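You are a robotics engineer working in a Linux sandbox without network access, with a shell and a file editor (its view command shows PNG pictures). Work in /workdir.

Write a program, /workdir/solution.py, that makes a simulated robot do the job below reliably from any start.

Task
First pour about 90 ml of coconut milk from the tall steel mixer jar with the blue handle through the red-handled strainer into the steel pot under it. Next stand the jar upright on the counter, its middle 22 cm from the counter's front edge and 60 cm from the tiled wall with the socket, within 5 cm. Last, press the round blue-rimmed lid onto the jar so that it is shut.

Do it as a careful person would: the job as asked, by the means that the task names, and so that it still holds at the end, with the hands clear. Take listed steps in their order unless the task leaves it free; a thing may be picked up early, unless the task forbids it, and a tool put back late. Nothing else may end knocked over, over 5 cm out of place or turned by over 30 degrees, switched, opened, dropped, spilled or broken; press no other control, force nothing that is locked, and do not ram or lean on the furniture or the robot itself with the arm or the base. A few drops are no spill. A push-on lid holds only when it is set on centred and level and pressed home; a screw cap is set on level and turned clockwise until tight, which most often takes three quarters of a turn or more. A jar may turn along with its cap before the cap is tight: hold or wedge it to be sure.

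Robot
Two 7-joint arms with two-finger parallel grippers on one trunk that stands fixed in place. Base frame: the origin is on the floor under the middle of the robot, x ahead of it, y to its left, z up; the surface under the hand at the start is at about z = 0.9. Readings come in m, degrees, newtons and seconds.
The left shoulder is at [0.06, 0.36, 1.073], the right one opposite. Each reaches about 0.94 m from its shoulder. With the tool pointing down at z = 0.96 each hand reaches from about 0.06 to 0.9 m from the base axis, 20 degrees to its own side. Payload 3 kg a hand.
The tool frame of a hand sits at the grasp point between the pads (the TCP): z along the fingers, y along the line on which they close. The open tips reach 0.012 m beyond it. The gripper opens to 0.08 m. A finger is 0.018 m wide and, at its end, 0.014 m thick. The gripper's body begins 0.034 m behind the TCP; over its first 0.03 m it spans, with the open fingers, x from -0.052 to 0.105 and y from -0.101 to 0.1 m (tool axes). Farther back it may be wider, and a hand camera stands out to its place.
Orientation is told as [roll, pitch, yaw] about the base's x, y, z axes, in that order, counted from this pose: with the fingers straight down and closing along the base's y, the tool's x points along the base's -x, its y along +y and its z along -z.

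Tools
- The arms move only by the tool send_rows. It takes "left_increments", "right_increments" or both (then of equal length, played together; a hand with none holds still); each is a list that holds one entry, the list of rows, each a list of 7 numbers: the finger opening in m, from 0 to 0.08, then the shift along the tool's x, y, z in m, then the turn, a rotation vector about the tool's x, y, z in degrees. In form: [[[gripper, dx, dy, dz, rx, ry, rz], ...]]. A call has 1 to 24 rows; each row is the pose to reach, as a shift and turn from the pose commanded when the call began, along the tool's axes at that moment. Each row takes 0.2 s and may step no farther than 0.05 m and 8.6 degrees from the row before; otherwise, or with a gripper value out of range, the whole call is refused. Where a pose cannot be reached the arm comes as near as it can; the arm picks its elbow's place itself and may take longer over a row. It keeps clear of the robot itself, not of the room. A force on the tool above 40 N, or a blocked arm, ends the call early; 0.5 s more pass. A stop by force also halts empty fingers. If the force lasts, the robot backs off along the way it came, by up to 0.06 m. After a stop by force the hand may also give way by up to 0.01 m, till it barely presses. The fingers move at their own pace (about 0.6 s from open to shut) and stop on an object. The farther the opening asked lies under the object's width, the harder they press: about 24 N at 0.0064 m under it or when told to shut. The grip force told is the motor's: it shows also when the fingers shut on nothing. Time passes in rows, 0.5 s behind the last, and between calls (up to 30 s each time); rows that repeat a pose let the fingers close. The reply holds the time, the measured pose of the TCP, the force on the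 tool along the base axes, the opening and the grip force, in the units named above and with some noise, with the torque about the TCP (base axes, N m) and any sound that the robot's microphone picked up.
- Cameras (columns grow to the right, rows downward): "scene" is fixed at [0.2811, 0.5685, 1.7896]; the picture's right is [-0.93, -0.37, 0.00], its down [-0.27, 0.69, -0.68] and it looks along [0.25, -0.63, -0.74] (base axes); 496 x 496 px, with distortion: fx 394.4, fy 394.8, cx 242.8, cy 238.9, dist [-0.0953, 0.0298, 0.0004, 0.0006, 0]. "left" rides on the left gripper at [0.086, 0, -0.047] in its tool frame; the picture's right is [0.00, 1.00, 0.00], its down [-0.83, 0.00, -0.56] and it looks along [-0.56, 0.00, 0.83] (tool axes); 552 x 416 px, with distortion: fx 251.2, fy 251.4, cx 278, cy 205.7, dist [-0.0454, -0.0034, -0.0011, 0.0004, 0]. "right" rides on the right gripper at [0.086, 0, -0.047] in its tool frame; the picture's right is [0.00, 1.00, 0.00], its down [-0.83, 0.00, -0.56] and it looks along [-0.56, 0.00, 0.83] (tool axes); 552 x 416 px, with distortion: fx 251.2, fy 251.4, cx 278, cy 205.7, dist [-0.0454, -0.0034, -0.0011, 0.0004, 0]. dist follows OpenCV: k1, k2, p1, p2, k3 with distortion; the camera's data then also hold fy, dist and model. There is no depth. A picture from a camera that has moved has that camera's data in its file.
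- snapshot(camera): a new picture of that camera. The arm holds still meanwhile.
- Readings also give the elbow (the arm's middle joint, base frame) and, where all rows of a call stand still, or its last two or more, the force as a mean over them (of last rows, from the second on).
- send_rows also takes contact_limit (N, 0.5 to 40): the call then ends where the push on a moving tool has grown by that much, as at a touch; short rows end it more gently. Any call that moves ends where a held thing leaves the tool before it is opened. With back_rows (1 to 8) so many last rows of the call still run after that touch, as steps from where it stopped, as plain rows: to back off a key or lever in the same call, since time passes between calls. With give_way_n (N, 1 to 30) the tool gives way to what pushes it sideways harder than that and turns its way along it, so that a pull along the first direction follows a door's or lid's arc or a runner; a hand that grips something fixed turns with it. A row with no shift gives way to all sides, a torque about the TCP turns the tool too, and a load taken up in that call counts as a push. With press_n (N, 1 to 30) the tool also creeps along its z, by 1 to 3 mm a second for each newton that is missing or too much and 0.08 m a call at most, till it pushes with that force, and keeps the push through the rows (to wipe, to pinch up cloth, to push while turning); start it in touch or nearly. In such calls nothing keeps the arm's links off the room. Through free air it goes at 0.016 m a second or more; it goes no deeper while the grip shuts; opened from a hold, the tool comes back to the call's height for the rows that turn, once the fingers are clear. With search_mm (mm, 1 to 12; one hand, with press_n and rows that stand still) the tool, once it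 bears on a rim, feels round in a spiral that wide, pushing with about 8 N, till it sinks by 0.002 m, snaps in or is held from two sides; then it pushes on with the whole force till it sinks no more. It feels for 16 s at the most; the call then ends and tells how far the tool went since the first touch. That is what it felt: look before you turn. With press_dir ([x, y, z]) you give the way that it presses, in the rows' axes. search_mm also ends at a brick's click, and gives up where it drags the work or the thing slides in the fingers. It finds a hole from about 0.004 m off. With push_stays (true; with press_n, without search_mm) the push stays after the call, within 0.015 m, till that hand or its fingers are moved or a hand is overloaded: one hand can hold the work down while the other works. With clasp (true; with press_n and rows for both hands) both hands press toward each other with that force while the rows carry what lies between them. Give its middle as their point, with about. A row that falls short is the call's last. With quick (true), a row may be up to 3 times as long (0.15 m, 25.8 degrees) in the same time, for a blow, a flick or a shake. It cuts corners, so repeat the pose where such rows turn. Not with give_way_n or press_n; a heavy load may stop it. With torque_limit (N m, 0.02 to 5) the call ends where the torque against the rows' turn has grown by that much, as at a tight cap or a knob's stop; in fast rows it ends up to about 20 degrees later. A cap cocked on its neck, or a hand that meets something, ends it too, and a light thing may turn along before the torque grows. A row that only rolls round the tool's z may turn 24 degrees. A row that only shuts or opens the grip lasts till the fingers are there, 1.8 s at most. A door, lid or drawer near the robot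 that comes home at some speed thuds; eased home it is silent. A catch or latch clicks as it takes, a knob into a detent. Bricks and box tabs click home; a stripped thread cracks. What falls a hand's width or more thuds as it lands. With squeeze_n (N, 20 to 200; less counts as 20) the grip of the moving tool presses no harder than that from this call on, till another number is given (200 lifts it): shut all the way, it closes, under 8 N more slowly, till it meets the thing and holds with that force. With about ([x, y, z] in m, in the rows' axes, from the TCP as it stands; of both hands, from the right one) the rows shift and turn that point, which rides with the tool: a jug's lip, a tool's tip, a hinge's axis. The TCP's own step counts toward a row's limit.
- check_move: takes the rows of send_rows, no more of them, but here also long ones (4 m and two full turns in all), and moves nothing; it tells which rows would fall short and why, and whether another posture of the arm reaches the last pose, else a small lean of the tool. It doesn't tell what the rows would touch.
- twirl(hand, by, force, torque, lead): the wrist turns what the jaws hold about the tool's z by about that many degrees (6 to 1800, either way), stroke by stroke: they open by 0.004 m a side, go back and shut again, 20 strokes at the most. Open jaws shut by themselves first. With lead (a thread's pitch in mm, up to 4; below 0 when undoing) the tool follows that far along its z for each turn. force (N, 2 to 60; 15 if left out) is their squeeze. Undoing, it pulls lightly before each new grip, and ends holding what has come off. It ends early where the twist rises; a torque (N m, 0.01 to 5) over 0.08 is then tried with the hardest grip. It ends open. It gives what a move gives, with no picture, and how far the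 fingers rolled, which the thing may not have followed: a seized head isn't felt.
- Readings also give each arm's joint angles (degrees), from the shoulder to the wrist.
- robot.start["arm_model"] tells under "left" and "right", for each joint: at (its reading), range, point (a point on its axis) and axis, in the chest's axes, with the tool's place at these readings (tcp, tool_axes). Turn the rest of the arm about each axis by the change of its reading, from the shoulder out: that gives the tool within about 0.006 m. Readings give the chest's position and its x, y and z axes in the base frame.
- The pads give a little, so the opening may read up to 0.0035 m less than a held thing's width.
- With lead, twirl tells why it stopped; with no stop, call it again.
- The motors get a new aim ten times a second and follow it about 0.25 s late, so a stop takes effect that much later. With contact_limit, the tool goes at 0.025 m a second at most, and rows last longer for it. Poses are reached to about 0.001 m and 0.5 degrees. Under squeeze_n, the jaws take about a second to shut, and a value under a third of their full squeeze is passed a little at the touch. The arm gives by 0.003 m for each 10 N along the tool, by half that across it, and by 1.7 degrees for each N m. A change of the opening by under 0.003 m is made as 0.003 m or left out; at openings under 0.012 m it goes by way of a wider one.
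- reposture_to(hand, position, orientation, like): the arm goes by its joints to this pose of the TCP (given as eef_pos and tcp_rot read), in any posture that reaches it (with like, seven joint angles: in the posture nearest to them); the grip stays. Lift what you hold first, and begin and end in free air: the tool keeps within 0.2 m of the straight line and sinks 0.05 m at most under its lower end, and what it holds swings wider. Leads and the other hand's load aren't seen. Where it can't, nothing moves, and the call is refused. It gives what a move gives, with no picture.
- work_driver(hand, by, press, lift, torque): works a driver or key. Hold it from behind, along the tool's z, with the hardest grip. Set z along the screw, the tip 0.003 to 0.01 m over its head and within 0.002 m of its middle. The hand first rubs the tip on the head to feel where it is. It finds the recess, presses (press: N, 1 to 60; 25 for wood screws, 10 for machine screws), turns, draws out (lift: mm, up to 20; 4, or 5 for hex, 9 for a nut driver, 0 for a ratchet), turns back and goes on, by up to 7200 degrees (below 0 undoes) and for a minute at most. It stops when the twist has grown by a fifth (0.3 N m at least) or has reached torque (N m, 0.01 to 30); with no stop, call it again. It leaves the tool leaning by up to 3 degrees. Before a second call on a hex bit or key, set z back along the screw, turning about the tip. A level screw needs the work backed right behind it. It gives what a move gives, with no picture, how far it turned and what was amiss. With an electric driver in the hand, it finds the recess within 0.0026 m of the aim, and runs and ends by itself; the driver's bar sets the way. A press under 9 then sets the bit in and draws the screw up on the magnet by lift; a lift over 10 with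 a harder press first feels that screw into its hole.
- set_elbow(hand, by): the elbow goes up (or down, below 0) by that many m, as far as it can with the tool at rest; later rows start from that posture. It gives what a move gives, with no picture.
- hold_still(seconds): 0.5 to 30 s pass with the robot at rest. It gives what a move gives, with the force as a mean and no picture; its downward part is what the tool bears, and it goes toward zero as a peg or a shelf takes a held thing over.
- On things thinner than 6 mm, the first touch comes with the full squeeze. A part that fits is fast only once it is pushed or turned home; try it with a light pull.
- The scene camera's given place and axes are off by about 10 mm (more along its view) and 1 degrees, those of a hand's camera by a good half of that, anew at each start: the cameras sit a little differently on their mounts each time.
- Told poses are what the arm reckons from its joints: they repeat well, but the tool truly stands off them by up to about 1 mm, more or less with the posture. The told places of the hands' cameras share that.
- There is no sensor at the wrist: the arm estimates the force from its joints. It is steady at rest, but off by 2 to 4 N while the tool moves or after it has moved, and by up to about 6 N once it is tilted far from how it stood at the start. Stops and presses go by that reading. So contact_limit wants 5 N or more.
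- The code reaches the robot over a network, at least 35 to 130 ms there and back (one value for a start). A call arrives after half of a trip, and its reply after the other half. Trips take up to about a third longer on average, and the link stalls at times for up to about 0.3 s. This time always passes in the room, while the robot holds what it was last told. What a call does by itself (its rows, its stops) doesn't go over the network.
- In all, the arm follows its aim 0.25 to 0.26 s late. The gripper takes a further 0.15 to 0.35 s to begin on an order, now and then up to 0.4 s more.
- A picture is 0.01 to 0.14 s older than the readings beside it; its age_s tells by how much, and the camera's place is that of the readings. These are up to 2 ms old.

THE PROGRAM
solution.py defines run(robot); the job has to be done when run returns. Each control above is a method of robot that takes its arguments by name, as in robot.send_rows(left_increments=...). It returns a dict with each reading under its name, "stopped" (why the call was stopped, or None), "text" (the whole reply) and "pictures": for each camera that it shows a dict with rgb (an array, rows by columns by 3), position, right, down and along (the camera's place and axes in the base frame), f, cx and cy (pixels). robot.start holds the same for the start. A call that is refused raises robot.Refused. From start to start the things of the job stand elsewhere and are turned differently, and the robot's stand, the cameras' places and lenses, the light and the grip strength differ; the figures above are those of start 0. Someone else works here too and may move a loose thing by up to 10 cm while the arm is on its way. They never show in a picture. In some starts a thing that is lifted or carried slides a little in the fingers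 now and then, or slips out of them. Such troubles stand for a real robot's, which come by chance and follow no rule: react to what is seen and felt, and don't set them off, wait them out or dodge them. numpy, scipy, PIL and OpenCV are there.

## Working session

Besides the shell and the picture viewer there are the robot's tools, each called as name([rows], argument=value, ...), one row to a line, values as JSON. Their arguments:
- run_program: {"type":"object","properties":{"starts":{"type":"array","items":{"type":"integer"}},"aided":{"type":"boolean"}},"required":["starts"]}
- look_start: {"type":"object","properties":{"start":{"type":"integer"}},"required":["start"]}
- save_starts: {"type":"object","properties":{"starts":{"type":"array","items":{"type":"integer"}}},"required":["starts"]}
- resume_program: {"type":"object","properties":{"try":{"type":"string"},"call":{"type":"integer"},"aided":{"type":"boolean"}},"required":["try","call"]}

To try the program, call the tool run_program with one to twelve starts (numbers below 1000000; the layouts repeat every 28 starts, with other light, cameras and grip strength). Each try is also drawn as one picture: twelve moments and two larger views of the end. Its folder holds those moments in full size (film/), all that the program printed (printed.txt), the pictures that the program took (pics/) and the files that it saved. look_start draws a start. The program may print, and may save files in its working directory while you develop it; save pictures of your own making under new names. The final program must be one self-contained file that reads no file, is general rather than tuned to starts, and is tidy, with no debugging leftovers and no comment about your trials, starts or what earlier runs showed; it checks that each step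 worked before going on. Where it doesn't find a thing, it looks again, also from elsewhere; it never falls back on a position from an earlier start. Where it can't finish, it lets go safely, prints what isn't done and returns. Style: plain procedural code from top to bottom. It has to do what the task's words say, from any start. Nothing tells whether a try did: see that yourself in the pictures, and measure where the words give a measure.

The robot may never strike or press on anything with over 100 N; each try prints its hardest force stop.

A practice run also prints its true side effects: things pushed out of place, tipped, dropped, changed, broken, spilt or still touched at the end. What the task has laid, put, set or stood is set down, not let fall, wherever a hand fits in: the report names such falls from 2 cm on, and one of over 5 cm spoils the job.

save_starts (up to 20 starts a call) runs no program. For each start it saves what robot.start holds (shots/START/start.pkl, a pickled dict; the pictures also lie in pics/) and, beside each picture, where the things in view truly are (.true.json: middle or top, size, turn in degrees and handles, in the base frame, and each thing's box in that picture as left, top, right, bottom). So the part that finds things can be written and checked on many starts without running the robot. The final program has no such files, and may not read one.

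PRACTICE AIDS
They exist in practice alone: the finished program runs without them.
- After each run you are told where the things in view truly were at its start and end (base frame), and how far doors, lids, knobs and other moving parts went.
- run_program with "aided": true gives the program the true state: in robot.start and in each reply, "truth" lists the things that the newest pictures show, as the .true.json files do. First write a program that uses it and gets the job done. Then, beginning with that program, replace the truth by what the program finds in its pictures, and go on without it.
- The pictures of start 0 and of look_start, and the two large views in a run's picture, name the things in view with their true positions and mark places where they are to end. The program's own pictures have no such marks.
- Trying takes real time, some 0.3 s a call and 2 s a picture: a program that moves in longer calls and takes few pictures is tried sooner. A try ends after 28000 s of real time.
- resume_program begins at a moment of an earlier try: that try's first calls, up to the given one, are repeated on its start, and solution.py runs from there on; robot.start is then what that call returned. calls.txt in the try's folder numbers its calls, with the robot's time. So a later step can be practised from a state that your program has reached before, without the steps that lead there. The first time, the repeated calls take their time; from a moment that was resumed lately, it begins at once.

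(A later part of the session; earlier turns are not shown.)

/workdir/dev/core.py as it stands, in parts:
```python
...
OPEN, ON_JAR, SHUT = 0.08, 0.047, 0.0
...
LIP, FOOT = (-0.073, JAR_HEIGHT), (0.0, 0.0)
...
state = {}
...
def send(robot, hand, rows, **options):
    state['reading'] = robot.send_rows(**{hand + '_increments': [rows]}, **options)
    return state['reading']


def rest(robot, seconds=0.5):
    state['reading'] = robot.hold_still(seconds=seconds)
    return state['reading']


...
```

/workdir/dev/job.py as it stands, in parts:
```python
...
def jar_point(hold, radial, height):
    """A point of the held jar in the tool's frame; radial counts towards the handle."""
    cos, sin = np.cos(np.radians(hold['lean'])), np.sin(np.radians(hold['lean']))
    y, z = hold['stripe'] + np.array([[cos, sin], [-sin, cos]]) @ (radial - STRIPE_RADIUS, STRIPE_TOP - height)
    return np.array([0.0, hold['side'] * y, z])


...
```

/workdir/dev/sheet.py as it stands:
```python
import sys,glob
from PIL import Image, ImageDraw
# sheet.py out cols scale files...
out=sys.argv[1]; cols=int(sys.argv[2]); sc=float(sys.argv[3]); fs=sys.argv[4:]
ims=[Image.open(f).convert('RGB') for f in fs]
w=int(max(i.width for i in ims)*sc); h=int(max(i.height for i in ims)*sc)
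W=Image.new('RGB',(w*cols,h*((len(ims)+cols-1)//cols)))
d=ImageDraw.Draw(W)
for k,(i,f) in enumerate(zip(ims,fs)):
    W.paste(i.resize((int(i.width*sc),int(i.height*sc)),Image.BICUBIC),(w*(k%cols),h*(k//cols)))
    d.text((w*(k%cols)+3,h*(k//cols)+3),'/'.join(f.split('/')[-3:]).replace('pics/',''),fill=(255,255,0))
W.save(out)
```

run_program(starts=[17,20102,120,21,20203,20910,21011,111], aided=true)

```text
start 17: the program ran to its end; ended at 188 s after 177 calls; force stops 0; side effects: spilled 140 ml or g; something was spilt; picture: runs/048_start17/film.png
truly, at the start (base frame, m): mixer jar middle [0.425, -0.023, 1.008], turned -115.0 degrees; steel pot middle [0.813, 0.161, 0.95], turned -90.0 degrees; black granite counter top [0.7, 0.1, 0.9], turned -90.0 degrees; steel tumbler middle [0.644, -0.287, 0.953], turned -90.0 degrees; jar safety pin middle [0.892, -0.17, 1.079], slid to -0.0 (shut 0.0, open 0.004); mixer speed dial middle [0.824, -0.156, 0.989], turned to -0.0 degrees (shut 0.0, open 105.0); mixer coupler middle [0.928, -0.202, 1.084], turned to -0.0 degrees (shut 0.0, open 360.0); peeled garlic clove middle [0.53, -0.431, 0.908]; garlic bowl middle [0.52, -0.43, 0.912], turned -90.0 degrees; peeled garlic clove middle [0.51, -0.428, 0.908]; mixer cord middle [0.797, -0.323, 0.918]; mixer jar lid middle [0.36, 0.2, 0.925], turned -90.0 degrees; mixer reset button middle [0.89, -0.096, 0.986], slid to -0.0 (shut 0.0, open 0.003); mixer grinder middle [0.928, -0.202, 1.0], turned -132.0 degrees
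truly, at the end (base frame, m): mixer jar middle [0.442, -0.085, 1.008], turned 39.0 degrees; steel pot middle [0.813, 0.161, 0.95], turned -90.0 degrees; black granite counter top [0.7, 0.1, 0.9], turned -90.0 degrees; mixer plug middle [0.56, -0.673, 1.11], turned 180.0 degrees; peeled garlic clove middle [0.51, -0.428, 0.908]; garlic bowl middle [0.52, -0.43, 0.912], turned -90.0 degrees; peeled garlic clove middle [0.53, -0.431, 0.908]; steel tumbler middle [0.644, -0.287, 0.953], turned -90.0 degrees; strainer middle [0.747, 0.106, 0.976], turned -139.0 degrees; mixer jar lid middle [0.36, 0.2, 0.925], turned -90.0 degrees; mixer speed dial middle [0.824, -0.156, 0.989], turned to -0.0 degrees (shut 0.0, open 105.0); jar safety pin middle [0.892, -0.17, 1.079], slid to -0.0 (shut 0.0, open 0.004); coconut pulp middle [0.811, 0.16, 0.967]; chilli paste bowl middle [0.535, 0.297, 0.918], turned -90.0 degrees
truly, parts that move: jar safety pin slides from 0 (shut) to 4 (open) mm: -0 at the start, -0 to -0 on the way, -0 at the end; mixer speed dial turns from 0 (shut) to 105 (open) degrees: -0 at the start, -0 to -0 on the way, -0 at the end; mixer coupler turns from 0 (shut) to 360 (open) degrees: -0 at the start, -0 to -0 on the way, -0 at the end; mixer reset button slides from 0 (shut) to 3 (open) mm: -0 at the start, -0 to -0 on the way, -0 at the end; socket switch turns from -8 (shut) to 8 (open) degrees: 8 at the start, 8 to 8 on the way, 8 at the end
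Not done: pouring the milk, standing the jar at its place, shutting the jar (measurement only).

start 20102: the program ran to its end; ended at 175 s after 175 calls; force stops 0; side effects: spilled 147 ml or g; something was spilt; picture: runs/048_start20102/film.png
truly, at the start (base frame, m): mixer jar middle [0.419, -0.025, 1.008], turned -6.0 degrees; steel pot middle [0.813, 0.161, 0.95], turned -90.0 degrees; black granite counter top [0.7, 0.1, 0.9], turned -90.0 degrees; steel tumbler middle [0.644, -0.287, 0.953], turned -90.0 degrees; chilli paste bowl middle [0.535, 0.297, 0.918], turned -90.0 degrees; mixer speed dial middle [0.824, -0.156, 0.989], turned to -0.0 degrees (shut 0.0, open 105.0); mixer jar lid middle [0.36, 0.2, 0.925], turned -90.0 degrees; square bowl middle [0.641, 0.317, 0.932], turned -79.0 degrees; peeled garlic clove middle [0.51, -0.428, 0.908]; garlic bowl middle [0.52, -0.43, 0.912], turned -90.0 degrees; peeled garlic clove middle [0.53, -0.431, 0.908]; square plate middle [0.596, 0.356, 0.908], turned -85.0 degrees; mixer coupler middle [0.928, -0.202, 1.084], turned to -0.0 degrees (shut 0.0, open 360.0)
truly, at the end (base frame, m): mixer jar middle [0.442, -0.09, 1.008], turned 39.0 degrees; steel pot middle [0.813, 0.161, 0.95], turned -90.0 degrees; black granite counter top [0.7, 0.1, 0.9], turned -90.0 degrees; mixer plug middle [0.56, -0.673, 1.11], turned 180.0 degrees; peeled garlic clove middle [0.51, -0.428, 0.908]; garlic bowl middle [0.52, -0.43, 0.912], turned -90.0 degrees; peeled garlic clove middle [0.53, -0.431, 0.908]; steel tumbler middle [0.644, -0.287, 0.953], turned -90.0 degrees; top right counter unit drawer middle [0.453, -0.445, 0.779], slid to 0.0 (shut 0.0, open 0.475); strainer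 middle [0.747, 0.106, 0.976], turned -139.0 degrees; mixer jar lid middle [0.36, 0.2, 0.925], turned -90.0 degrees; mixer speed dial middle [0.824, -0.156, 0.989], turned to -0.0 degrees (shut 0.0, open 105.0); coconut pulp middle [0.811, 0.16, 0.967]; chilli paste bowl middle [0.535, 0.297, 0.918], turned -90.0 degrees
truly, parts that move: mixer speed dial turns from 0 (shut) to 105 (open) degrees: -0 at the start, -0 to -0 on the way, -0 at the end; mixer coupler turns from 0 (shut) to 360 (open) degrees: -0 at the start, -0 to -0 on the way, -0 at the end; top right counter unit drawer slides from 0 (shut) to 475 (open) mm: 0 at the start, 0 to 0 on the way, 0 at the end; socket switch turns from -8 (shut) to 8 (open) degrees: 8 at the start, 8 to 8 on the way, 8 at the end; mixer reset button slides from 0 (shut) to 3 (open) mm: -0 at the start, -0 to -0 on the way, -0 at the end
Not done: pouring the milk, standing the jar at its place, shutting the jar (measurement only).

start 120: the program ran to its end; ended at 171 s after 140 calls; force stops 0; side effects: spilled 147 ml or g; something was spilt; picture: runs/048_start120/film.png
truly, at the start (base frame, m): mixer jar middle [0.413, 0.06, 1.008], turned -17.0 degrees; steel pot middle [0.813, 0.211, 0.95], turned -90.0 degrees; black granite counter top [0.7, 0.15, 0.9], turned -90.0 degrees; square bowl middle [0.641, 0.367, 0.932], turned -79.0 degrees; chilli paste bowl middle [0.535, 0.347, 0.918], turned -90.0 degrees; square plate middle [0.596, 0.406, 0.908], turned -85.0 degrees; strainer middle [0.747, 0.156, 0.976], turned -139.0 degrees; steel tumbler middle [0.644, -0.237, 0.953], turned -90.0 degrees
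truly, at the end (base frame, m): mixer jar middle [0.441, -0.024, 1.008], turned 40.0 degrees; steel pot middle [0.813, 0.211, 0.95], turned -90.0 degrees; black granite counter top [0.7, 0.15, 0.9], turned -90.0 degrees; socket switch middle [0.482, -0.63, 1.109], turned to 8.0 degrees (shut -8.0, open 8.0); peeled garlic clove middle [0.51, -0.378, 0.908]; garlic bowl middle [0.52, -0.38, 0.912], turned -90.0 degrees; mixer plug middle [0.56, -0.623, 1.11], turned 180.0 degrees; peeled garlic clove middle [0.53, -0.381, 0.908]; top right counter unit drawer middle [0.453, -0.395, 0.779], slid to 0.0 (shut 0.0, open 0.475); mixer jar lid middle [0.36, 0.25, 0.925], turned -90.0 degrees; steel tumbler middle [0.644, -0.237, 0.953], turned -90.0 degrees; strainer middle [0.747, 0.156, 0.976], turned -139.0 degrees; mixer speed dial middle [0.824, -0.106, 0.989], turned to -0.0 degrees (shut 0.0, open 105.0); chilli paste bowl middle [0.535, 0.347, 0.918], turned -90.0 degrees; coconut pulp middle [0.811, 0.21, 0.967]
truly, parts that move: socket switch turns from -8 (shut) to 8 (open) degrees: 8 at the start, 8 to 8 on the way, 8 at the end; mixer speed dial turns from 0 (shut) to 105 (open) degrees: -0 at the start, -0 to -0 on the way, -0 at the end; mixer reset button slides from 0 (shut) to 3 (open) mm: -0 at the start, -0 to -0 on the way, -0 at the end; top right counter unit drawer slides from 0 (shut) to 475 (open) mm: 0 at the start, 0 to 0 on the way, 0 at the end
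Not done: pouring the milk, standing the jar at its place, shutting the jar (measurement only).

start 21: the program ran to its end; ended at 181 s after 174 calls; force stops 0; side effects: spilled 145 ml or g; something was spilt; picture: runs/048_start21/film.png
truly, at the start (base frame, m): mixer jar middle [0.407, 0.07, 1.008], turned 12.0 degrees; steel pot middle [0.813, 0.211, 0.95], turned -90.0 degrees; black granite counter top [0.7, 0.15, 0.9], turned -90.0 degrees; steel tumbler middle [0.644, -0.237, 0.953], turned -90.0 degrees; mixer jar lid middle [0.36, 0.25, 0.925], turned -90.0 degrees; chilli paste bowl middle [0.535, 0.347, 0.918], turned -90.0 degrees; mixer speed dial middle [0.824, -0.106, 0.989], turned to -0.0 degrees (shut 0.0, open 105.0); square bowl middle [0.641, 0.367, 0.932], turned -78.0 degrees; mixer coupler middle [0.928, -0.152, 1.084], turned to -0.0 degrees (shut 0.0, open 360.0); square plate middle [0.596, 0.406, 0.908], turned -85.0 degrees; peeled garlic clove middle [0.51, -0.378, 0.908]; garlic bowl middle [0.52, -0.38, 0.912], turned -90.0 degrees; peeled garlic clove middle [0.53, -0.381, 0.908]; mixer cord middle [0.797, -0.273, 0.918]
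truly, at the end (base frame, m): mixer jar middle [0.439, -0.034, 1.008], turned 40.0 degrees; steel pot middle [0.813, 0.211, 0.95], turned -90.0 degrees; black granite counter top [0.7, 0.15, 0.9], turned -90.0 degrees; socket switch middle [0.482, -0.63, 1.109], turned to 8.0 degrees (shut -8.0, open 8.0); mixer plug middle [0.56, -0.623, 1.11], turned -180.0 degrees; peeled garlic clove middle [0.51, -0.378, 0.908]; garlic bowl middle [0.52, -0.38, 0.912], turned -90.0 degrees; peeled garlic clove middle [0.53, -0.381, 0.908]; top right counter unit drawer middle [0.453, -0.395, 0.779], slid to 0.0 (shut 0.0, open 0.475); steel tumbler middle [0.644, -0.237, 0.953], turned -90.0 degrees; mixer jar lid middle [0.36, 0.25, 0.925], turned -90.0 degrees; strainer middle [0.747, 0.156, 0.976], turned -139.0 degrees; mixer speed dial middle [0.824, -0.106, 0.989], turned to -0.0 degrees (shut 0.0, open 105.0); chilli paste bowl middle [0.535, 0.347, 0.918], turned -90.0 degrees; coconut pulp middle [0.811, 0.21, 0.967]
truly, parts that move: mixer speed dial turns from 0 (shut) to 105 (open) degrees: -0 at the start, -0 to -0 on the way, -0 at the end; mixer coupler turns from 0 (shut) to 360 (open) degrees: -0 at the start, -0 to -0 on the way, -0 at the end; top right counter unit drawer slides from 0 (shut) to 475 (open) mm: 0 at the start, 0 to 0 on the way, 0 at the end; socket switch turns from -8 (shut) to 8 (open) degrees: 8 at the start, 8 to 8 on the way, 8 at the end; mixer reset button slides from 0 (shut) to 3 (open) mm: -0 at the start, -0 to -0 on the way, -0 at the end
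Not done: pouring the milk, standing the jar at its place, shutting the jar (measurement only).

start 20203: the program ran to its end; ended at 258 s after 218 calls; force stops 0; side effects: spilled 125 ml or g; something was spilt; picture: runs/048_start20203/film.png
truly, at the start (base frame, m): mixer jar middle [0.428, -0.021, 1.008], turned 172.0 degrees; steel pot middle [0.813, 0.161, 0.95], turned -90.0 degrees; black granite counter top [0.7, 0.1, 0.9], turned -90.0 degrees; chilli paste bowl middle [0.535, 0.297, 0.918], turned -90.0 degrees; mixer jar lid middle [0.36, 0.2, 0.925], turned -90.0 degrees; square bowl middle [0.641, 0.317, 0.932], turned -78.0 degrees; square plate middle [0.596, 0.356, 0.908], turned -85.0 degrees; steel tumbler middle [0.644, -0.287, 0.953], turned -90.0 degrees; strainer middle [0.747, 0.106, 0.976], turned -139.0 degrees
truly, at the end (base frame, m): mixer jar middle [0.441, -0.09, 1.008], turned 40.0 degrees; steel pot middle [0.813, 0.161, 0.95], turned -90.0 degrees; black granite counter top [0.7, 0.1, 0.9], turned -90.0 degrees; mixer plug middle [0.56, -0.673, 1.11], turned -180.0 degrees; peeled garlic clove middle [0.51, -0.428, 0.908]; garlic bowl middle [0.52, -0.43, 0.912], turned -90.0 degrees; peeled garlic clove middle [0.53, -0.431, 0.908]; steel tumbler middle [0.644, -0.287, 0.953], turned -90.0 degrees; strainer middle [0.747, 0.106, 0.976], turned -139.0 degrees; mixer jar lid middle [0.36, 0.2, 0.925], turned -90.0 degrees; mixer speed dial middle [0.824, -0.156, 0.989], turned to -0.0 degrees (shut 0.0, open 105.0); jar safety pin middle [0.893, -0.17, 1.079], slid to -0.0 (shut 0.0, open 0.004); coconut pulp middle [0.811, 0.16, 0.967]
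truly, parts that move: socket switch turns from -8 (shut) to 8 (open) degrees: 8 at the start, 8 to 8 on the way, 8 at the end; mixer speed dial turns from 0 (shut) to 105 (open) degrees: -0 at the start, -0 to -0 on the way, -0 at the end; jar safety pin slides from 0 (shut) to 4 (open) mm: -0 at the start, -0 to -0 on the way, -0 at the end; mixer reset button slides from 0 (shut) to 3 (open) mm: -0 at the start, -0 to -0 on the way, -0 at the end
Not done: pouring the milk, standing the jar at its place, shutting the jar (measurement only).

start 20910: the program ran to its end; ended at 140 s after 107 calls; force stops 0; side effects: spilled 121 ml or g; something was spilt; picture: runs/048_start20910/film.png
truly, at the start (base frame, m): mixer jar middle [0.472, 0.046, 1.008], turned 32.0 degrees; steel pot middle [0.863, 0.211, 0.95], turned -90.0 degrees; black granite counter top [0.75, 0.15, 0.9], turned -90.0 degrees; steel tumbler middle [0.694, -0.237, 0.953], turned -90.0 degrees; chilli paste bowl middle [0.585, 0.347, 0.918], turned -90.0 degrees; square bowl middle [0.691, 0.367, 0.932], turned -79.0 degrees; mixer speed dial middle [0.874, -0.106, 0.989], turned to -0.0 degrees (shut 0.0, open 105.0); strainer middle [0.797, 0.156, 0.976], turned -139.0 degrees; mixer jar lid middle [0.41, 0.25, 0.925], turned -90.0 degrees; square plate middle [0.646, 0.406, 0.908], turned -85.0 degrees; peeled garlic clove middle [0.56, -0.379, 0.908]; garlic bowl middle [0.57, -0.38, 0.912], turned -90.0 degrees; peeled garlic clove middle [0.58, -0.381, 0.908]
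truly, at the end (base frame, m): mixer jar middle [0.492, -0.027, 1.008], turned 39.0 degrees; steel pot middle [0.863, 0.211, 0.95], turned -90.0 degrees; black granite counter top [0.75, 0.15, 0.9], turned -90.0 degrees; peeled garlic clove middle [0.56, -0.379, 0.908]; garlic bowl middle [0.57, -0.38, 0.912], turned -90.0 degrees; mixer plug middle [0.61, -0.623, 1.11], turned 180.0 degrees; peeled garlic clove middle [0.58, -0.381, 0.908]; steel tumbler middle [0.694, -0.237, 0.953], turned -90.0 degrees; mixer jar lid middle [0.41, 0.25, 0.925], turned -90.0 degrees; strainer middle [0.797, 0.156, 0.976], turned -139.0 degrees; top right counter unit drawer middle [0.503, -0.395, 0.779], slid to 0.0 (shut 0.0, open 0.475); mixer speed dial middle [0.874, -0.106, 0.989], turned to -0.0 degrees (shut 0.0, open 105.0); chilli paste bowl middle [0.585, 0.347, 0.918], turned -90.0 degrees; coconut pulp middle [0.861, 0.21, 0.967]
truly, parts that move: mixer speed dial turns from 0 (shut) to 105 (open) degrees: -0 at the start, -0 to -0 on the way, -0 at the end; socket switch turns from -8 (shut) to 8 (open) degrees: 8 at the start, 8 to 8 on the way, 8 at the end; mixer reset button slides from 0 (shut) to 3 (open) mm: -0 at the start, -0 to -0 on the way, -0 at the end; top right counter unit drawer slides from 0 (shut) to 475 (open) mm: 0 at the start, 0 to 0 on the way, 0 at the end
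Not done: pouring the milk, standing the jar at its place, shutting the jar (measurement only).

start 21011: the program ran to its end; ended at 202 s after 175 calls; force stops 0; side effects: spilled 125 ml or g; something was spilt; picture: runs/048_start21011/film.png
truly, at the start (base frame, m): mixer jar middle [0.409, -0.02, 1.008], turned -53.0 degrees; steel pot middle [0.813, 0.161, 0.95], turned -90.0 degrees; black granite counter top [0.7, 0.1, 0.9], turned -90.0 degrees; steel tumbler middle [0.644, -0.287, 0.953], turned -90.0 degrees; mixer speed dial middle [0.824, -0.156, 0.989], turned to -0.0 degrees (shut 0.0, open 105.0); square bowl middle [0.641, 0.317, 0.932], turned -79.0 degrees; chilli paste bowl middle [0.535, 0.297, 0.918], turned -90.0 degrees; square plate middle [0.596, 0.356, 0.908], turned -85.0 degrees; mixer coupler middle [0.928, -0.202, 1.084], turned to -0.0 degrees (shut 0.0, open 360.0); mixer reset button middle [0.89, -0.096, 0.986], slid to -0.0 (shut 0.0, open 0.003); strainer middle [0.747, 0.106, 0.976], turned -139.0 degrees; measuring jug middle [0.6, 0.635, 0.972], turned -110.0 degrees; mixer grinder middle [0.928, -0.202, 1.0], turned -132.0 degrees; mixer cord middle [0.797, -0.323, 0.918]; coconut pulp middle [0.811, 0.16, 0.967]; mixer jar lid middle [0.36, 0.2, 0.925], turned -90.0 degrees
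truly, at the end (base frame, m): mixer jar middle [0.442, -0.083, 1.008], turned 40.0 degrees; steel pot middle [0.813, 0.161, 0.95], turned -90.0 degrees; black granite counter top [0.7, 0.1, 0.9], turned -90.0 degrees; mixer plug middle [0.56, -0.673, 1.11], turned 180.0 degrees; peeled garlic clove middle [0.51, -0.428, 0.908]; garlic bowl middle [0.52, -0.43, 0.912], turned -90.0 degrees; peeled garlic clove middle [0.53, -0.431, 0.908]; top right counter unit drawer middle [0.453, -0.445, 0.779], slid to 0.0 (shut 0.0, open 0.475); steel tumbler middle [0.644, -0.287, 0.953], turned -90.0 degrees; mixer jar lid middle [0.36, 0.2, 0.925], turned -90.0 degrees; strainer middle [0.747, 0.106, 0.976], turned -139.0 degrees; mixer speed dial middle [0.824, -0.156, 0.989], turned to -0.0 degrees (shut 0.0, open 105.0); coconut pulp middle [0.811, 0.16, 0.967]; chilli paste bowl middle [0.535, 0.297, 0.918], turned -90.0 degrees
truly, parts that move: mixer speed dial turns from 0 (shut) to 105 (open) degrees: -0 at the start, -0 to -0 on the way, -0 at the end; mixer coupler turns from 0 (shut) to 360 (open) degrees: -0 at the start, -0 to -0 on the way, -0 at the end; mixer reset button slides from 0 (shut) to 3 (open) mm: -0 at the start, -0 to -0 on the way, -0 at the end; top right counter unit drawer slides from 0 (shut) to 475 (open) mm: 0 at the start, 0 to 0 on the way, 0 at the end; socket switch turns from -8 (shut) to 8 (open) degrees: 8 at the start, 8 to 8 on the way, 8 at the end
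Not done: pouring the milk, standing the jar at its place, shutting the jar (measurement only).

start 111: the program ran to its end; ended at 189 s after 162 calls; force stops 0; side effects: spilled 117 ml or g; something was spilt; picture: runs/048_start111/film.png
truly, at the start (base frame, m): mixer jar middle [0.397, -0.049, 1.008], turned -62.0 degrees; steel pot middle [0.813, 0.161, 0.95], turned -90.0 degrees; black granite counter top [0.7, 0.1, 0.9], turned -90.0 degrees; steel tumbler middle [0.644, -0.287, 0.953], turned -90.0 degrees; jar safety pin middle [0.893, -0.17, 1.079], slid to -0.0 (shut 0.0, open 0.004); mixer speed dial middle [0.824, -0.156, 0.989], turned to -0.0 degrees (shut 0.0, open 105.0); peeled garlic clove middle [0.53, -0.431, 0.908]; garlic bowl middle [0.52, -0.43, 0.912], turned -90.0 degrees; peeled garlic clove middle [0.51, -0.428, 0.908]; mixer coupler middle [0.928, -0.202, 1.084], turned to -0.0 degrees (shut 0.0, open 360.0); mixer cord middle [0.797, -0.323, 0.918]; strainer middle [0.747, 0.106, 0.976], turned -139.0 degrees; chilli paste bowl middle [0.535, 0.297, 0.918], turned -90.0 degrees; square bowl middle [0.641, 0.317, 0.932], turned -78.0 degrees; mixer jar lid middle [0.36, 0.2, 0.925], turned -90.0 degrees
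truly, at the end (base frame, m): mixer jar middle [0.443, -0.097, 1.008], turned 40.0 degrees; steel pot middle [0.813, 0.161, 0.95], turned -90.0 degrees; black granite counter top [0.7, 0.1, 0.9], turned -90.0 degrees; mixer plug middle [0.56, -0.673, 1.11], turned -180.0 degrees; peeled garlic clove middle [0.51, -0.428, 0.908]; garlic bowl middle [0.52, -0.43, 0.912], turned -90.0 degrees; peeled garlic clove middle [0.53, -0.431, 0.908]; steel tumbler middle [0.644, -0.287, 0.953], turned -90.0 degrees; strainer middle [0.747, 0.106, 0.976], turned -139.0 degrees; mixer jar lid middle [0.36, 0.2, 0.925], turned -90.0 degrees; mixer speed dial middle [0.824, -0.156, 0.989], turned to -0.0 degrees (shut 0.0, open 105.0); jar safety pin middle [0.893, -0.17, 1.079], slid to -0.0 (shut 0.0, open 0.004); coconut pulp middle [0.811, 0.16, 0.967]
truly, parts that move: jar safety pin slides from 0 (shut) to 4 (open) mm: -0 at the start, -0 to -0 on the way, -0 at the end; mixer speed dial turns from 0 (shut) to 105 (open) degrees: -0 at the start, -0 to -0 on the way, -0 at the end; mixer coupler turns from 0 (shut) to 360 (open) degrees: -0 at the start, -0 to -0 on the way, -0 at the end; socket switch turns from -8 (shut) to 8 (open) degrees: 8 at the start, 8 to 8 on the way, 8 at the end; mixer reset button slides from 0 (shut) to 3 (open) mm: -0 at the start, -0 to -0 on the way, -0 at the end
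Not done: pouring the milk, standing the jar at its place, shutting the jar (measurement only).
```

```bash
cd /workdir && ls runs/047_start17/pics | grep png | sed -n 18,50p | tr '\n' ' '; echo; python dev/sheet.py /tmp/a.png 4 0.7 $(for n in 069 072 075 078 081 084 086 088; do ls runs/047_start17/pics/${n}_left.png; done)
```

```text
062_left.png 066_left.png 067_scene.png 069_left.png 071_left.png 074_left.png 076_left.png 078_left.png 079_scene.png 081_left.png 085_left.png 088_left.png 092_left.png 095_left.png 099_left.png 101_left.png 104_left.png 106_left.png 109_left.png 112_left.png 114_left.png 117_left.png 121_left.png 123_left.png 125_left.png 131_left.png 136_left.png 139_left.png 143_left.png 146_left.png ls: cannot access 'runs/047_start17/pics/072_left.png': No such file or directory
ls: cannot access 'runs/047_start17/pics/075_left.png': No such file or directory
ls: cannot access 'runs/047_start17/pics/084_left.png': No such file or directory
ls: cannot access 'runs/047_start17/pics/086_left.png': No such file or directory
```

View /tmp/a.png

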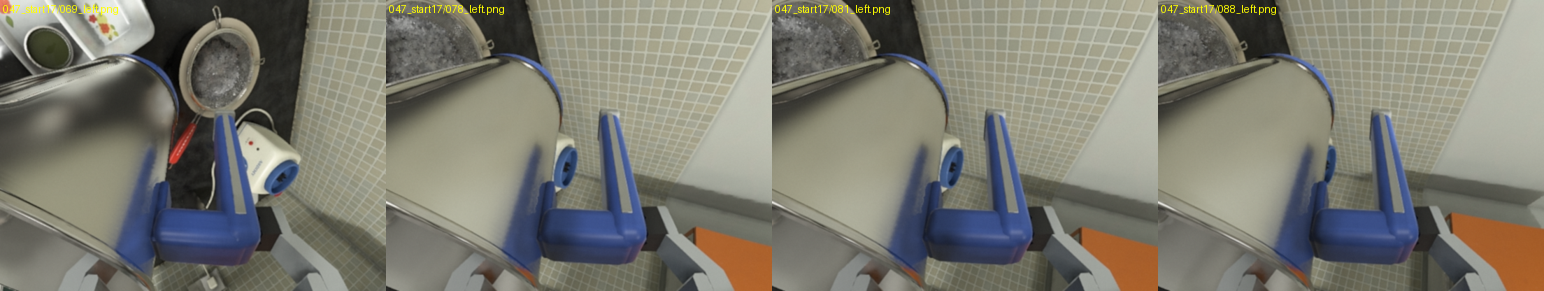

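```bash
cd /workdir && cat > dev/x12.py <<'EOF'


def run(robot):
    state.update(reading=robot.start, opening={'left': ON_JAR, 'right': OPEN})
    hold = {'side': 1, 'lean': 3.6, 'stripe': np.array([0.0182, 0.003])}
    def tell(tag):
        r = robot.snapshot(camera='left')
        j = [t for t in r['truth'] if t['name'] == 'mixer jar'][0]
        h = np.array(j['handles'][0]) - j['centre']
        print(tag, 't %.0f' % r['t'], r['left_tcp_rot'], j['tilt'], j['yaw'], '%.0f' % (1000 * np.diff(j['foot_top_z'])[0]), 'htilt %.2f' % np.degrees(np.arctan2(h[2], np.hypot(*h[:2]))), 'F', state['reading']['left_contact_force'][2], state['reading'].get('heard'))
    def by(deg, count):
        send(robot, 'left', [[ON_JAR, 0, 0, 0, -deg * (k + 1) / count, 0, 0] for k in range(count)], about=jar_point(hold, *LIP).tolist())
    tell('start')
    for deg, count, wait in PLAN:
        by(deg, count)
        rest(robot, wait)
        tell('by %.1f' % deg)
    by(-10, 5)
    rest(robot, 3)
EOF
(cat dev/core.py dev/job.py dev/job2.py dev/x12.py; echo "PLAN=[(8.6,24,15)]") > solution.py
```

```text
(no output)
```

resume_program(try="047_start17", call=69, aided=true)

```text
start 17: the program crashed; ended at 86 s after 1 calls; force stops 0; side effects: jar tipped; jar is still touched; picture: runs/049_start17/film.png
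truly, at the start (base frame, m): mixer jar middle [0.425, -0.023, 1.008], turned -115.0 degrees; steel pot middle [0.813, 0.161, 0.95], turned -90.0 degrees; black granite counter top [0.7, 0.1, 0.9], turned -90.0 degrees; steel tumbler middle [0.644, -0.287, 0.953], turned -90.0 degrees; jar safety pin middle [0.892, -0.17, 1.079], slid to -0.0 (shut 0.0, open 0.004); mixer speed dial middle [0.824, -0.156, 0.989], turned to -0.0 degrees (shut 0.0, open 105.0); mixer coupler middle [0.928, -0.202, 1.084], turned to -0.0 degrees (shut 0.0, open 360.0); peeled garlic clove middle [0.53, -0.431, 0.908]; garlic bowl middle [0.52, -0.43, 0.912], turned -90.0 degrees; peeled garlic clove middle [0.51, -0.428, 0.908]; mixer cord middle [0.797, -0.323, 0.918]; mixer jar lid middle [0.36, 0.2, 0.925], turned -90.0 degrees; mixer reset button middle [0.89, -0.096, 0.986], slid to -0.0 (shut 0.0, open 0.003); mixer grinder middle [0.928, -0.202, 1.0], turned -132.0 degrees
truly, at the end (base frame, m): mixer jar middle [0.745, 0.135, 1.171], turned -16.0 degrees; steel pot middle [0.813, 0.161, 0.95], turned -90.0 degrees; black granite counter top [0.7, 0.1, 0.9], turned -90.0 degrees; strainer middle [0.747, 0.106, 0.976], turned -139.0 degrees; mixer plug middle [0.56, -0.673, 1.11], turned 180.0 degrees; peeled garlic clove middle [0.51, -0.428, 0.908]; garlic bowl middle [0.52, -0.43, 0.912], turned -90.0 degrees; peeled garlic clove middle [0.53, -0.431, 0.908]; coconut pulp middle [0.811, 0.16, 0.967]; square bowl middle [0.641, 0.317, 0.932], turned -79.0 degrees; mixer reset button middle [0.89, -0.096, 0.986], slid to -0.0 (shut 0.0, open 0.003); jar safety pin middle [0.892, -0.17, 1.079], slid to -0.0 (shut 0.0, open 0.004); square plate middle [0.596, 0.356,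 0.908], turned -85.0 degrees; steel tumbler middle [0.644, -0.287, 0.953], turned -90.0 degrees; mixer speed dial middle [0.824, -0.156, 0.989], turned to -0.0 degrees (shut 0.0, open 105.0)
truly, parts that move: jar safety pin slides from 0 (shut) to 4 (open) mm: -0 at the start, -0 to -0 on the way, -0 at the end; mixer speed dial turns from 0 (shut) to 105 (open) degrees: -0 at the start, -0 to -0 on the way, -0 at the end; mixer coupler turns from 0 (shut) to 360 (open) degrees: -0 at the start, -0 to -0 on the way, -0 at the end; mixer reset button slides from 0 (shut) to 3 (open) mm: -0 at the start, -0 to -0 on the way, -0 at the end
Traceback (most recent call last):
  File "solution.py", line 842, in run
    tell('start')
    ~~~~^^^^^^^^^
  File "solution.py", line 839, in tell
    print(tag, 't %.0f' % r['t'], r['left_tcp_rot'], j['tilt'], j['yaw'], '%.0f' % (1000 * np.diff(j['foot_top_z'])[0]), 'htilt %.2f' % np.degrees(np.arctan2(h[2], np.hypot(*h[:2]))), 'F', state['reading']['left_contact_force'][2], state['reading'].get('heard'))
                          ~^^^^^
KeyError: 't'
```

```bash
cd /workdir && sed -i "s/'t %.0f' % r\['t'\], r\['left_tcp_rot'\]/'t %.0f' % state['reading'].get('t', 0), state['reading'].get('left_tcp_rot')/; s/state\['reading'\]\['left_contact_force'\]\[2\]/state['reading'].get('left_contact_force')/; s/^    tell('start')/    rest(robot)\n    tell('start')/" dev/x12.py && (cat dev/core.py dev/job.py dev/job2.py dev/x12.py; echo "PLAN=[(8.6,24,15)]") > solution.py
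```

```text
(no output)
```

resume_program(try="047_start17", call=69, aided=true)

```text
start 17: the program ran to its end; ended at 114 s after 7 calls; force stops 0; side effects: jar tipped; spilled 71 ml or g; jar is still touched; something was spilt; picture: runs/050_start17/film.png
truly, at the start (base frame, m): mixer jar middle [0.425, -0.023, 1.008], turned -115.0 degrees; steel pot middle [0.813, 0.161, 0.95], turned -90.0 degrees; black granite counter top [0.7, 0.1, 0.9], turned -90.0 degrees; steel tumbler middle [0.644, -0.287, 0.953], turned -90.0 degrees; jar safety pin middle [0.892, -0.17, 1.079], slid to -0.0 (shut 0.0, open 0.004); mixer speed dial middle [0.824, -0.156, 0.989], turned to -0.0 degrees (shut 0.0, open 105.0); mixer coupler middle [0.928, -0.202, 1.084], turned to -0.0 degrees (shut 0.0, open 360.0); peeled garlic clove middle [0.53, -0.431, 0.908]; garlic bowl middle [0.52, -0.43, 0.912], turned -90.0 degrees; peeled garlic clove middle [0.51, -0.428, 0.908]; mixer cord middle [0.797, -0.323, 0.918]; mixer jar lid middle [0.36, 0.2, 0.925], turned -90.0 degrees; mixer reset button middle [0.89, -0.096, 0.986], slid to -0.0 (shut 0.0, open 0.003); mixer grinder middle [0.928, -0.202, 1.0], turned -132.0 degrees
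truly, at the end (base frame, m): mixer jar middle [0.747, 0.134, 1.168], turned -15.0 degrees; steel pot middle [0.813, 0.161, 0.95], turned -90.0 degrees; black granite counter top [0.7, 0.1, 0.9], turned -90.0 degrees; strainer middle [0.747, 0.106, 0.976], turned -139.0 degrees; mixer plug middle [0.56, -0.673, 1.11], turned 180.0 degrees; peeled garlic clove middle [0.51, -0.428, 0.908]; garlic bowl middle [0.52, -0.43, 0.912], turned -90.0 degrees; peeled garlic clove middle [0.53, -0.431, 0.908]; coconut pulp middle [0.811, 0.16, 0.967]; square bowl middle [0.641, 0.317, 0.932], turned -79.0 degrees; mixer reset button middle [0.89, -0.096, 0.986], slid to -0.0 (shut 0.0, open 0.003); jar safety pin middle [0.892, -0.17, 1.079], slid to -0.0 (shut 0.0, open 0.004); square plate middle [0.596, 0.356, 0.908], turned -85.0 degrees; mixer speed dial middle [0.824, -0.156, 0.989], turned to -0.0 degrees (shut 0.0, open 105.0); steel tumbler middle [0.644, -0.287, 0.953], turned -90.0 degrees
truly, parts that move: jar safety pin slides from 0 (shut) to 4 (open) mm: -0 at the start, -0 to -0 on the way, -0 at the end; mixer speed dial turns from 0 (shut) to 105 (open) degrees: -0 at the start, -0 to -0 on the way, -0 at the end; mixer coupler turns from 0 (shut) to 360 (open) degrees: -0 at the start, -0 to -0 on the way, -0 at the end; mixer reset button slides from 0 (shut) to 3 (open) mm: -0 at the start, -0 to -0 on the way, -0 at the end
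start t 87 [68.6, -0.1, -104.6] 72 -16.0 254 htilt 88.15 F [-2.0, -0.9, -8.3] None
by 8.6 t 108 [77.4, -0.2, -104.7] 80 -16.0 229 htilt 79.26 F [-2.0, -0.3, -9.7] None
```

```bash
cd /workdir && (cat dev/core.py dev/job.py dev/job2.py dev/x12.py; echo "PLAN=[(7.0,24,15),(0.4,2,8),(0.4,2,8),(0.4,2,8),(0.4,2,15)]") > solution.py
```

```text
(no output)
```

resume_program(try="047_start17", call=69, aided=true)

```text
start 17: the program ran to its end; ended at 160 s after 19 calls; force stops 0; side effects: jar tipped; spilled 88 ml or g; jar is still touched; something was spilt; picture: runs/051_start17/film.png
truly, at the start (base frame, m): mixer jar middle [0.425, -0.023, 1.008], turned -115.0 degrees; steel pot middle [0.813, 0.161, 0.95], turned -90.0 degrees; black granite counter top [0.7, 0.1, 0.9], turned -90.0 degrees; steel tumbler middle [0.644, -0.287, 0.953], turned -90.0 degrees; jar safety pin middle [0.892, -0.17, 1.079], slid to -0.0 (shut 0.0, open 0.004); mixer speed dial middle [0.824, -0.156, 0.989], turned to -0.0 degrees (shut 0.0, open 105.0); mixer coupler middle [0.928, -0.202, 1.084], turned to -0.0 degrees (shut 0.0, open 360.0); peeled garlic clove middle [0.53, -0.431, 0.908]; garlic bowl middle [0.52, -0.43, 0.912], turned -90.0 degrees; peeled garlic clove middle [0.51, -0.428, 0.908]; mixer cord middle [0.797, -0.323, 0.918]; mixer jar lid middle [0.36, 0.2, 0.925], turned -90.0 degrees; mixer reset button middle [0.89, -0.096, 0.986], slid to -0.0 (shut 0.0, open 0.003); mixer grinder middle [0.928, -0.202, 1.0], turned -132.0 degrees
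truly, at the end (base frame, m): mixer jar middle [0.747, 0.135, 1.167], turned -16.0 degrees; steel pot middle [0.813, 0.161, 0.95], turned -90.0 degrees; black granite counter top [0.7, 0.1, 0.9], turned -90.0 degrees; strainer middle [0.747, 0.106, 0.976], turned -139.0 degrees; mixer plug middle [0.56, -0.673, 1.11], turned 180.0 degrees; peeled garlic clove middle [0.51, -0.428, 0.908]; garlic bowl middle [0.52, -0.43, 0.912], turned -90.0 degrees; peeled garlic clove middle [0.53, -0.431, 0.908]; coconut pulp middle [0.811, 0.16, 0.967]; square bowl middle [0.641, 0.317, 0.932], turned -79.0 degrees; mixer reset button middle [0.89, -0.096, 0.986], slid to -0.0 (shut 0.0, open 0.003); jar safety pin middle [0.892, -0.17, 1.079], slid to -0.0 (shut 0.0, open 0.004); square plate middle [0.596, 0.356, 0.908], turned -85.0 degrees; mixer speed dial middle [0.824, -0.156, 0.989], turned to -0.0 degrees (shut 0.0, open 105.0); steel tumbler middle [0.644, -0.287, 0.953], turned -90.0 degrees
truly, parts that move: jar safety pin slides from 0 (shut) to 4 (open) mm: -0 at the start, -0 to -0 on the way, -0 at the end; mixer speed dial turns from 0 (shut) to 105 (open) degrees: -0 at the start, -0 to -0 on the way, -0 at the end; mixer coupler turns from 0 (shut) to 360 (open) degrees: -0 at the start, -0 to -0 on the way, -0 at the end; mixer reset button slides from 0 (shut) to 3 (open) mm: -0 at the start, -0 to -0 on the way, -0 at the end
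start t 87 [68.6, -0.1, -104.6] 72 -16.0 254 htilt 88.15 F [-2.0, -0.8, -8.3] None
by 7.0 t 108 [75.9, 0.0, -104.5] 79 -17.0 233 htilt 81.26 F [-2.5, -1.5, -10.4] None
by 0.4 t 119 [76.4, -0.3, -104.5] 79 -15.0 232 htilt 80.56 F [-3.3, -0.2, -8.0] None
by 0.4 t 128 [77.0, -0.1, -104.5] 80 -17.0 230 htilt 79.95 F [-3.9, -0.8, -7.9] None
by 0.4 t 138 [77.0, -0.1, -104.5] 80 -17.0 230 htilt 79.95 F [-4.0, -0.6, -7.7] None
by 0.4 t 155 [77.5, -0.1, -104.5] 80 -17.0 228 htilt 79.26 F [-3.7, -1.3, -7.6] None
```

```bash
cd /workdir && sed -i 's/^        by(deg, count)/        if count: by(deg, count)/' dev/x12.py && (cat dev/core.py dev/job.py dev/job2.py dev/x12.py; echo "PLAN=[(8.6,24,15),(0,0,25),(0,0,25)]") > solution.py
```

```text
(no output)
```

resume_program(try="047_start17", call=69, aided=true)

```text
start 17: the program ran to its end; ended at 166 s after 11 calls; force stops 0; side effects: jar tipped; spilled 72 ml or g; jar is still touched; something was spilt; picture: runs/052_start17/film.png
truly, at the start (base frame, m): mixer jar middle [0.425, -0.023, 1.008], turned -115.0 degrees; steel pot middle [0.813, 0.161, 0.95], turned -90.0 degrees; black granite counter top [0.7, 0.1, 0.9], turned -90.0 degrees; steel tumbler middle [0.644, -0.287, 0.953], turned -90.0 degrees; jar safety pin middle [0.892, -0.17, 1.079], slid to -0.0 (shut 0.0, open 0.004); mixer speed dial middle [0.824, -0.156, 0.989], turned to -0.0 degrees (shut 0.0, open 105.0); mixer coupler middle [0.928, -0.202, 1.084], turned to -0.0 degrees (shut 0.0, open 360.0); peeled garlic clove middle [0.53, -0.431, 0.908]; garlic bowl middle [0.52, -0.43, 0.912], turned -90.0 degrees; peeled garlic clove middle [0.51, -0.428, 0.908]; mixer cord middle [0.797, -0.323, 0.918]; mixer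 jar lid middle [0.36, 0.2, 0.925], turned -90.0 degrees; mixer reset button middle [0.89, -0.096, 0.986], slid to -0.0 (shut 0.0, open 0.003); mixer grinder middle [0.928, -0.202, 1.0], turned -132.0 degrees
truly, at the end (base frame, m): mixer jar middle [0.747, 0.134, 1.167], turned -15.0 degrees; steel pot middle [0.813, 0.161, 0.95], turned -90.0 degrees; black granite counter top [0.7, 0.1, 0.9], turned -90.0 degrees; strainer middle [0.747, 0.106, 0.976], turned -139.0 degrees; mixer plug middle [0.56, -0.673, 1.11], turned 180.0 degrees; peeled garlic clove middle [0.51, -0.428, 0.908]; garlic bowl middle [0.52, -0.43, 0.912], turned -90.0 degrees; peeled garlic clove middle [0.53, -0.431, 0.908]; coconut pulp middle [0.811, 0.16, 0.967]; square bowl middle [0.641, 0.317, 0.932], turned -79.0 degrees; mixer reset button middle [0.89, -0.096, 0.986], slid to -0.0 (shut 0.0, open 0.003); jar safety pin middle [0.892, -0.17, 1.079], slid to -0.0 (shut 0.0, open 0.004); square plate middle [0.596, 0.356, 0.908], turned -85.0 degrees; mixer speed dial middle [0.824, -0.156, 0.989], turned to -0.0 degrees (shut 0.0, open 105.0); steel tumbler middle [0.644, -0.287, 0.953], turned -90.0 degrees
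truly, parts that move: jar safety pin slides from 0 (shut) to 4 (open) mm: -0 at the start, -0 to -0 on the way, -0 at the end; mixer speed dial turns from 0 (shut) to 105 (open) degrees: -0 at the start, -0 to -0 on the way, -0 at the end; mixer coupler turns from 0 (shut) to 360 (open) degrees: -0 at the start, -0 to -0 on the way, -0 at the end; mixer reset button slides from 0 (shut) to 3 (open) mm: -0 at the start, -0 to -0 on the way, -0 at the end
start t 87 [68.6, -0.1, -104.6] 72 -16.0 254 htilt 88.15 F [-2.0, -0.8, -8.4] None
by 8.6 t 109 [77.4, -0.3, -104.6] 80 -16.0 228 htilt 79.26 F [-2.6, -0.5, -8.2] None
by 0.0 t 135 [77.4, -0.2, -104.6] 80 -16.0 228 htilt 79.26 F [-2.8, -0.3, -8.3] None
by 0.0 t 160 [77.4, -0.2, -104.7] 80 -16.0 228 htilt 79.26 F [-2.9, -0.3, -8.3] None
```

```bash
cd /workdir && cat > dev/x13.py <<'EOF'


def run(robot):
    state.update(reading=robot.start, opening={'left': ON_JAR, 'right': OPEN})
    hold = {'side': 1, 'lean': 3.6, 'stripe': np.array([0.0182, 0.003])}
    def by(deg, count):
        send(robot, 'left', [[ON_JAR, 0, 0, 0, -deg * (k + 1) / count, 0, 0] for k in range(count)], about=jar_point(hold, *LIP).tolist())
    rest(robot)
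    n = 0
    for deg, count, shots in PLAN:
        by(deg, count)
        for k in range(shots):
            p = robot.snapshot(camera='scene')['pictures']['scene']
            cv2.imwrite('f%02d_%.1f_%d.png' % (n, state['reading']['left_tcp_rot'][0], k), np.asarray(p['rgb'])[..., ::-1].copy()); n += 1
            rest(robot, 1.0)
    by(-10, 5)
    rest(robot, 3)
EOF
(cat dev/core.py dev/job.py dev/job2.py dev/x13.py; echo "PLAN=[(4.0,12,3),(1.5,5,3),(1.5,5,3),(0.4,2,3),(0.4,2,3),(0.4,2,3),(0.4,2,3)]") > solution.py
```

```text
(no output)
```

resume_program(try="047_start17", call=69, aided=true)

```text
start 17: the program ran to its end; ended at 139 s after 52 calls; force stops 0; side effects: jar tipped; spilled 80 ml or g; jar is still touched; something was spilt; picture: runs/053_start17/film.png
truly, at the start (base frame, m): mixer jar middle [0.425, -0.023, 1.008], turned -115.0 degrees; steel pot middle [0.813, 0.161, 0.95], turned -90.0 degrees; black granite counter top [0.7, 0.1, 0.9], turned -90.0 degrees; steel tumbler middle [0.644, -0.287, 0.953], turned -90.0 degrees; jar safety pin middle [0.892, -0.17, 1.079], slid to -0.0 (shut 0.0, open 0.004); mixer speed dial middle [0.824, -0.156, 0.989], turned to -0.0 degrees (shut 0.0, open 105.0); mixer coupler middle [0.928, -0.202, 1.084], turned to -0.0 degrees (shut 0.0, open 360.0); peeled garlic clove middle [0.53, -0.431, 0.908]; garlic bowl middle [0.52, -0.43, 0.912], turned -90.0 degrees; peeled garlic clove middle [0.51, -0.428, 0.908]; mixer cord middle [0.797, -0.323, 0.918]; mixer jar lid middle [0.36, 0.2, 0.925], turned -90.0 degrees; mixer reset button middle [0.89, -0.096, 0.986], slid to -0.0 (shut 0.0, open 0.003); mixer grinder middle [0.928, -0.202, 1.0], turned -132.0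 degrees
truly, at the end (base frame, m): mixer jar middle [0.747, 0.134, 1.167], turned -16.0 degrees; steel pot middle [0.813, 0.161, 0.95], turned -90.0 degrees; black granite counter top [0.7, 0.1, 0.9], turned -90.0 degrees; strainer middle [0.747, 0.106, 0.976], turned -139.0 degrees; mixer plug middle [0.56, -0.673, 1.11], turned 180.0 degrees; peeled garlic clove middle [0.51, -0.428, 0.908]; garlic bowl middle [0.52, -0.43, 0.912], turned -90.0 degrees; peeled garlic clove middle [0.53, -0.431, 0.908]; coconut pulp middle [0.811, 0.16, 0.967]; square bowl middle [0.641, 0.317, 0.932], turned -79.0 degrees; mixer reset button middle [0.89, -0.096, 0.986], slid to -0.0 (shut 0.0, open 0.003); jar safety pin middle [0.892, -0.17, 1.079], slid to -0.0 (shut 0.0, open 0.004); square plate middle [0.596, 0.356, 0.908], turned -85.0 degrees; mixer speed dial middle [0.824, -0.156, 0.989], turned to -0.0 degrees (shut 0.0, open 105.0); steel tumbler middle [0.644, -0.287, 0.953], turned -90.0 degrees
truly, parts that move: jar safety pin slides from 0 (shut) to 4 (open) mm: -0 at the start, -0 to -0 on the way, -0 at the end; mixer speed dial turns from 0 (shut) to 105 (open) degrees: -0 at the start, -0 to -0 on the way, -0 at the end; mixer coupler turns from 0 (shut) to 360 (open) degrees: -0 at the start, -0 to -0 on the way, -0 at the end; mixer reset button slides from 0 (shut) to 3 (open) mm: -0 at the start, -0 to -0 on the way, -0 at the end
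```

```bash
cd /workdir && ls runs/053_start17 | tr '\n' ' '; cat > /tmp/c.py <<'EOF'
import cv2,glob,numpy as np,sys
fs=sorted(glob.glob('/workdir/runs/%s/f[0-9]*.png'%sys.argv[1]))
ims=[]
for f in fs:
    a=cv2.imread(f)[200:400,80:260]; a=cv2.resize(a,None,fx=1.2,fy=1.2,interpolation=cv2.INTER_CUBIC)
    cv2.putText(a,f.split('/')[-1][1:-4],(2,14),0,0.5,(0,255,255),1); ims.append(a)
while len(ims)%7: ims.append(ims[0]*0)
cv2.imwrite('/tmp/a.png',np.vstack([np.hstack(ims[i:i+7]) for i in range(0,len(ims),7)]))
EOF
python /tmp/c.py 053_start17
```

```text
calls.txt f00_72.7_0.png f01_72.7_1.png f02_72.7_2.png f03_74.3_0.png f04_74.2_1.png f05_74.2_2.png f06_75.8_0.png f07_75.8_1.png f08_75.8_2.png f09_76.3_0.png f10_76.3_1.png f11_76.3_2.png f12_76.8_0.png f13_76.9_1.png f14_76.9_2.png f15_76.9_0.png f16_76.9_1.png f17_76.9_2.png f18_77.3_0.png f19_77.3_1.png f20_77.3_2.png film film.png pics printed.txt solution.py 
```

View /tmp/a.png

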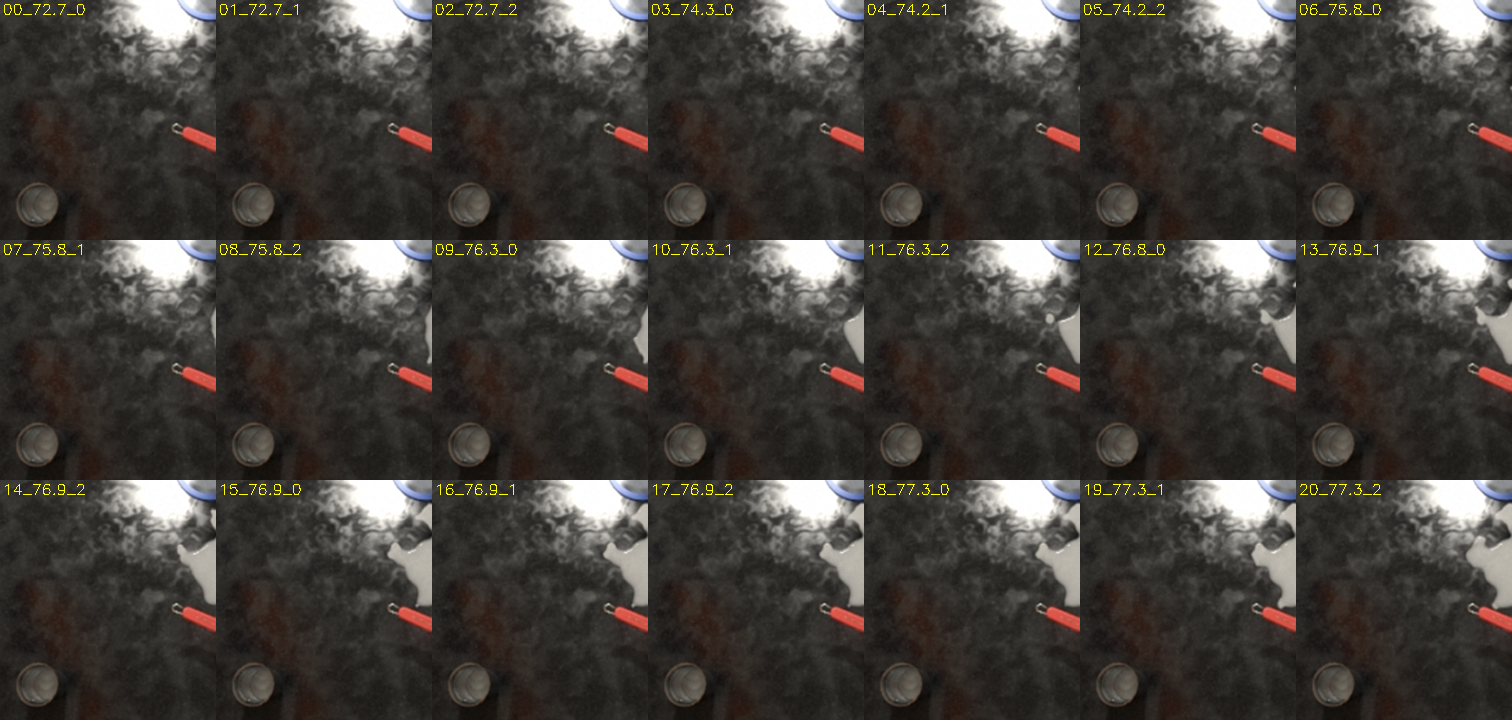

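```bash
cd /workdir && sed -i 's/\[200:400,80:260\]/[170:370,230:410]/' /tmp/c.py && python /tmp/c.py 053_start17
```

```text
(no output)
```

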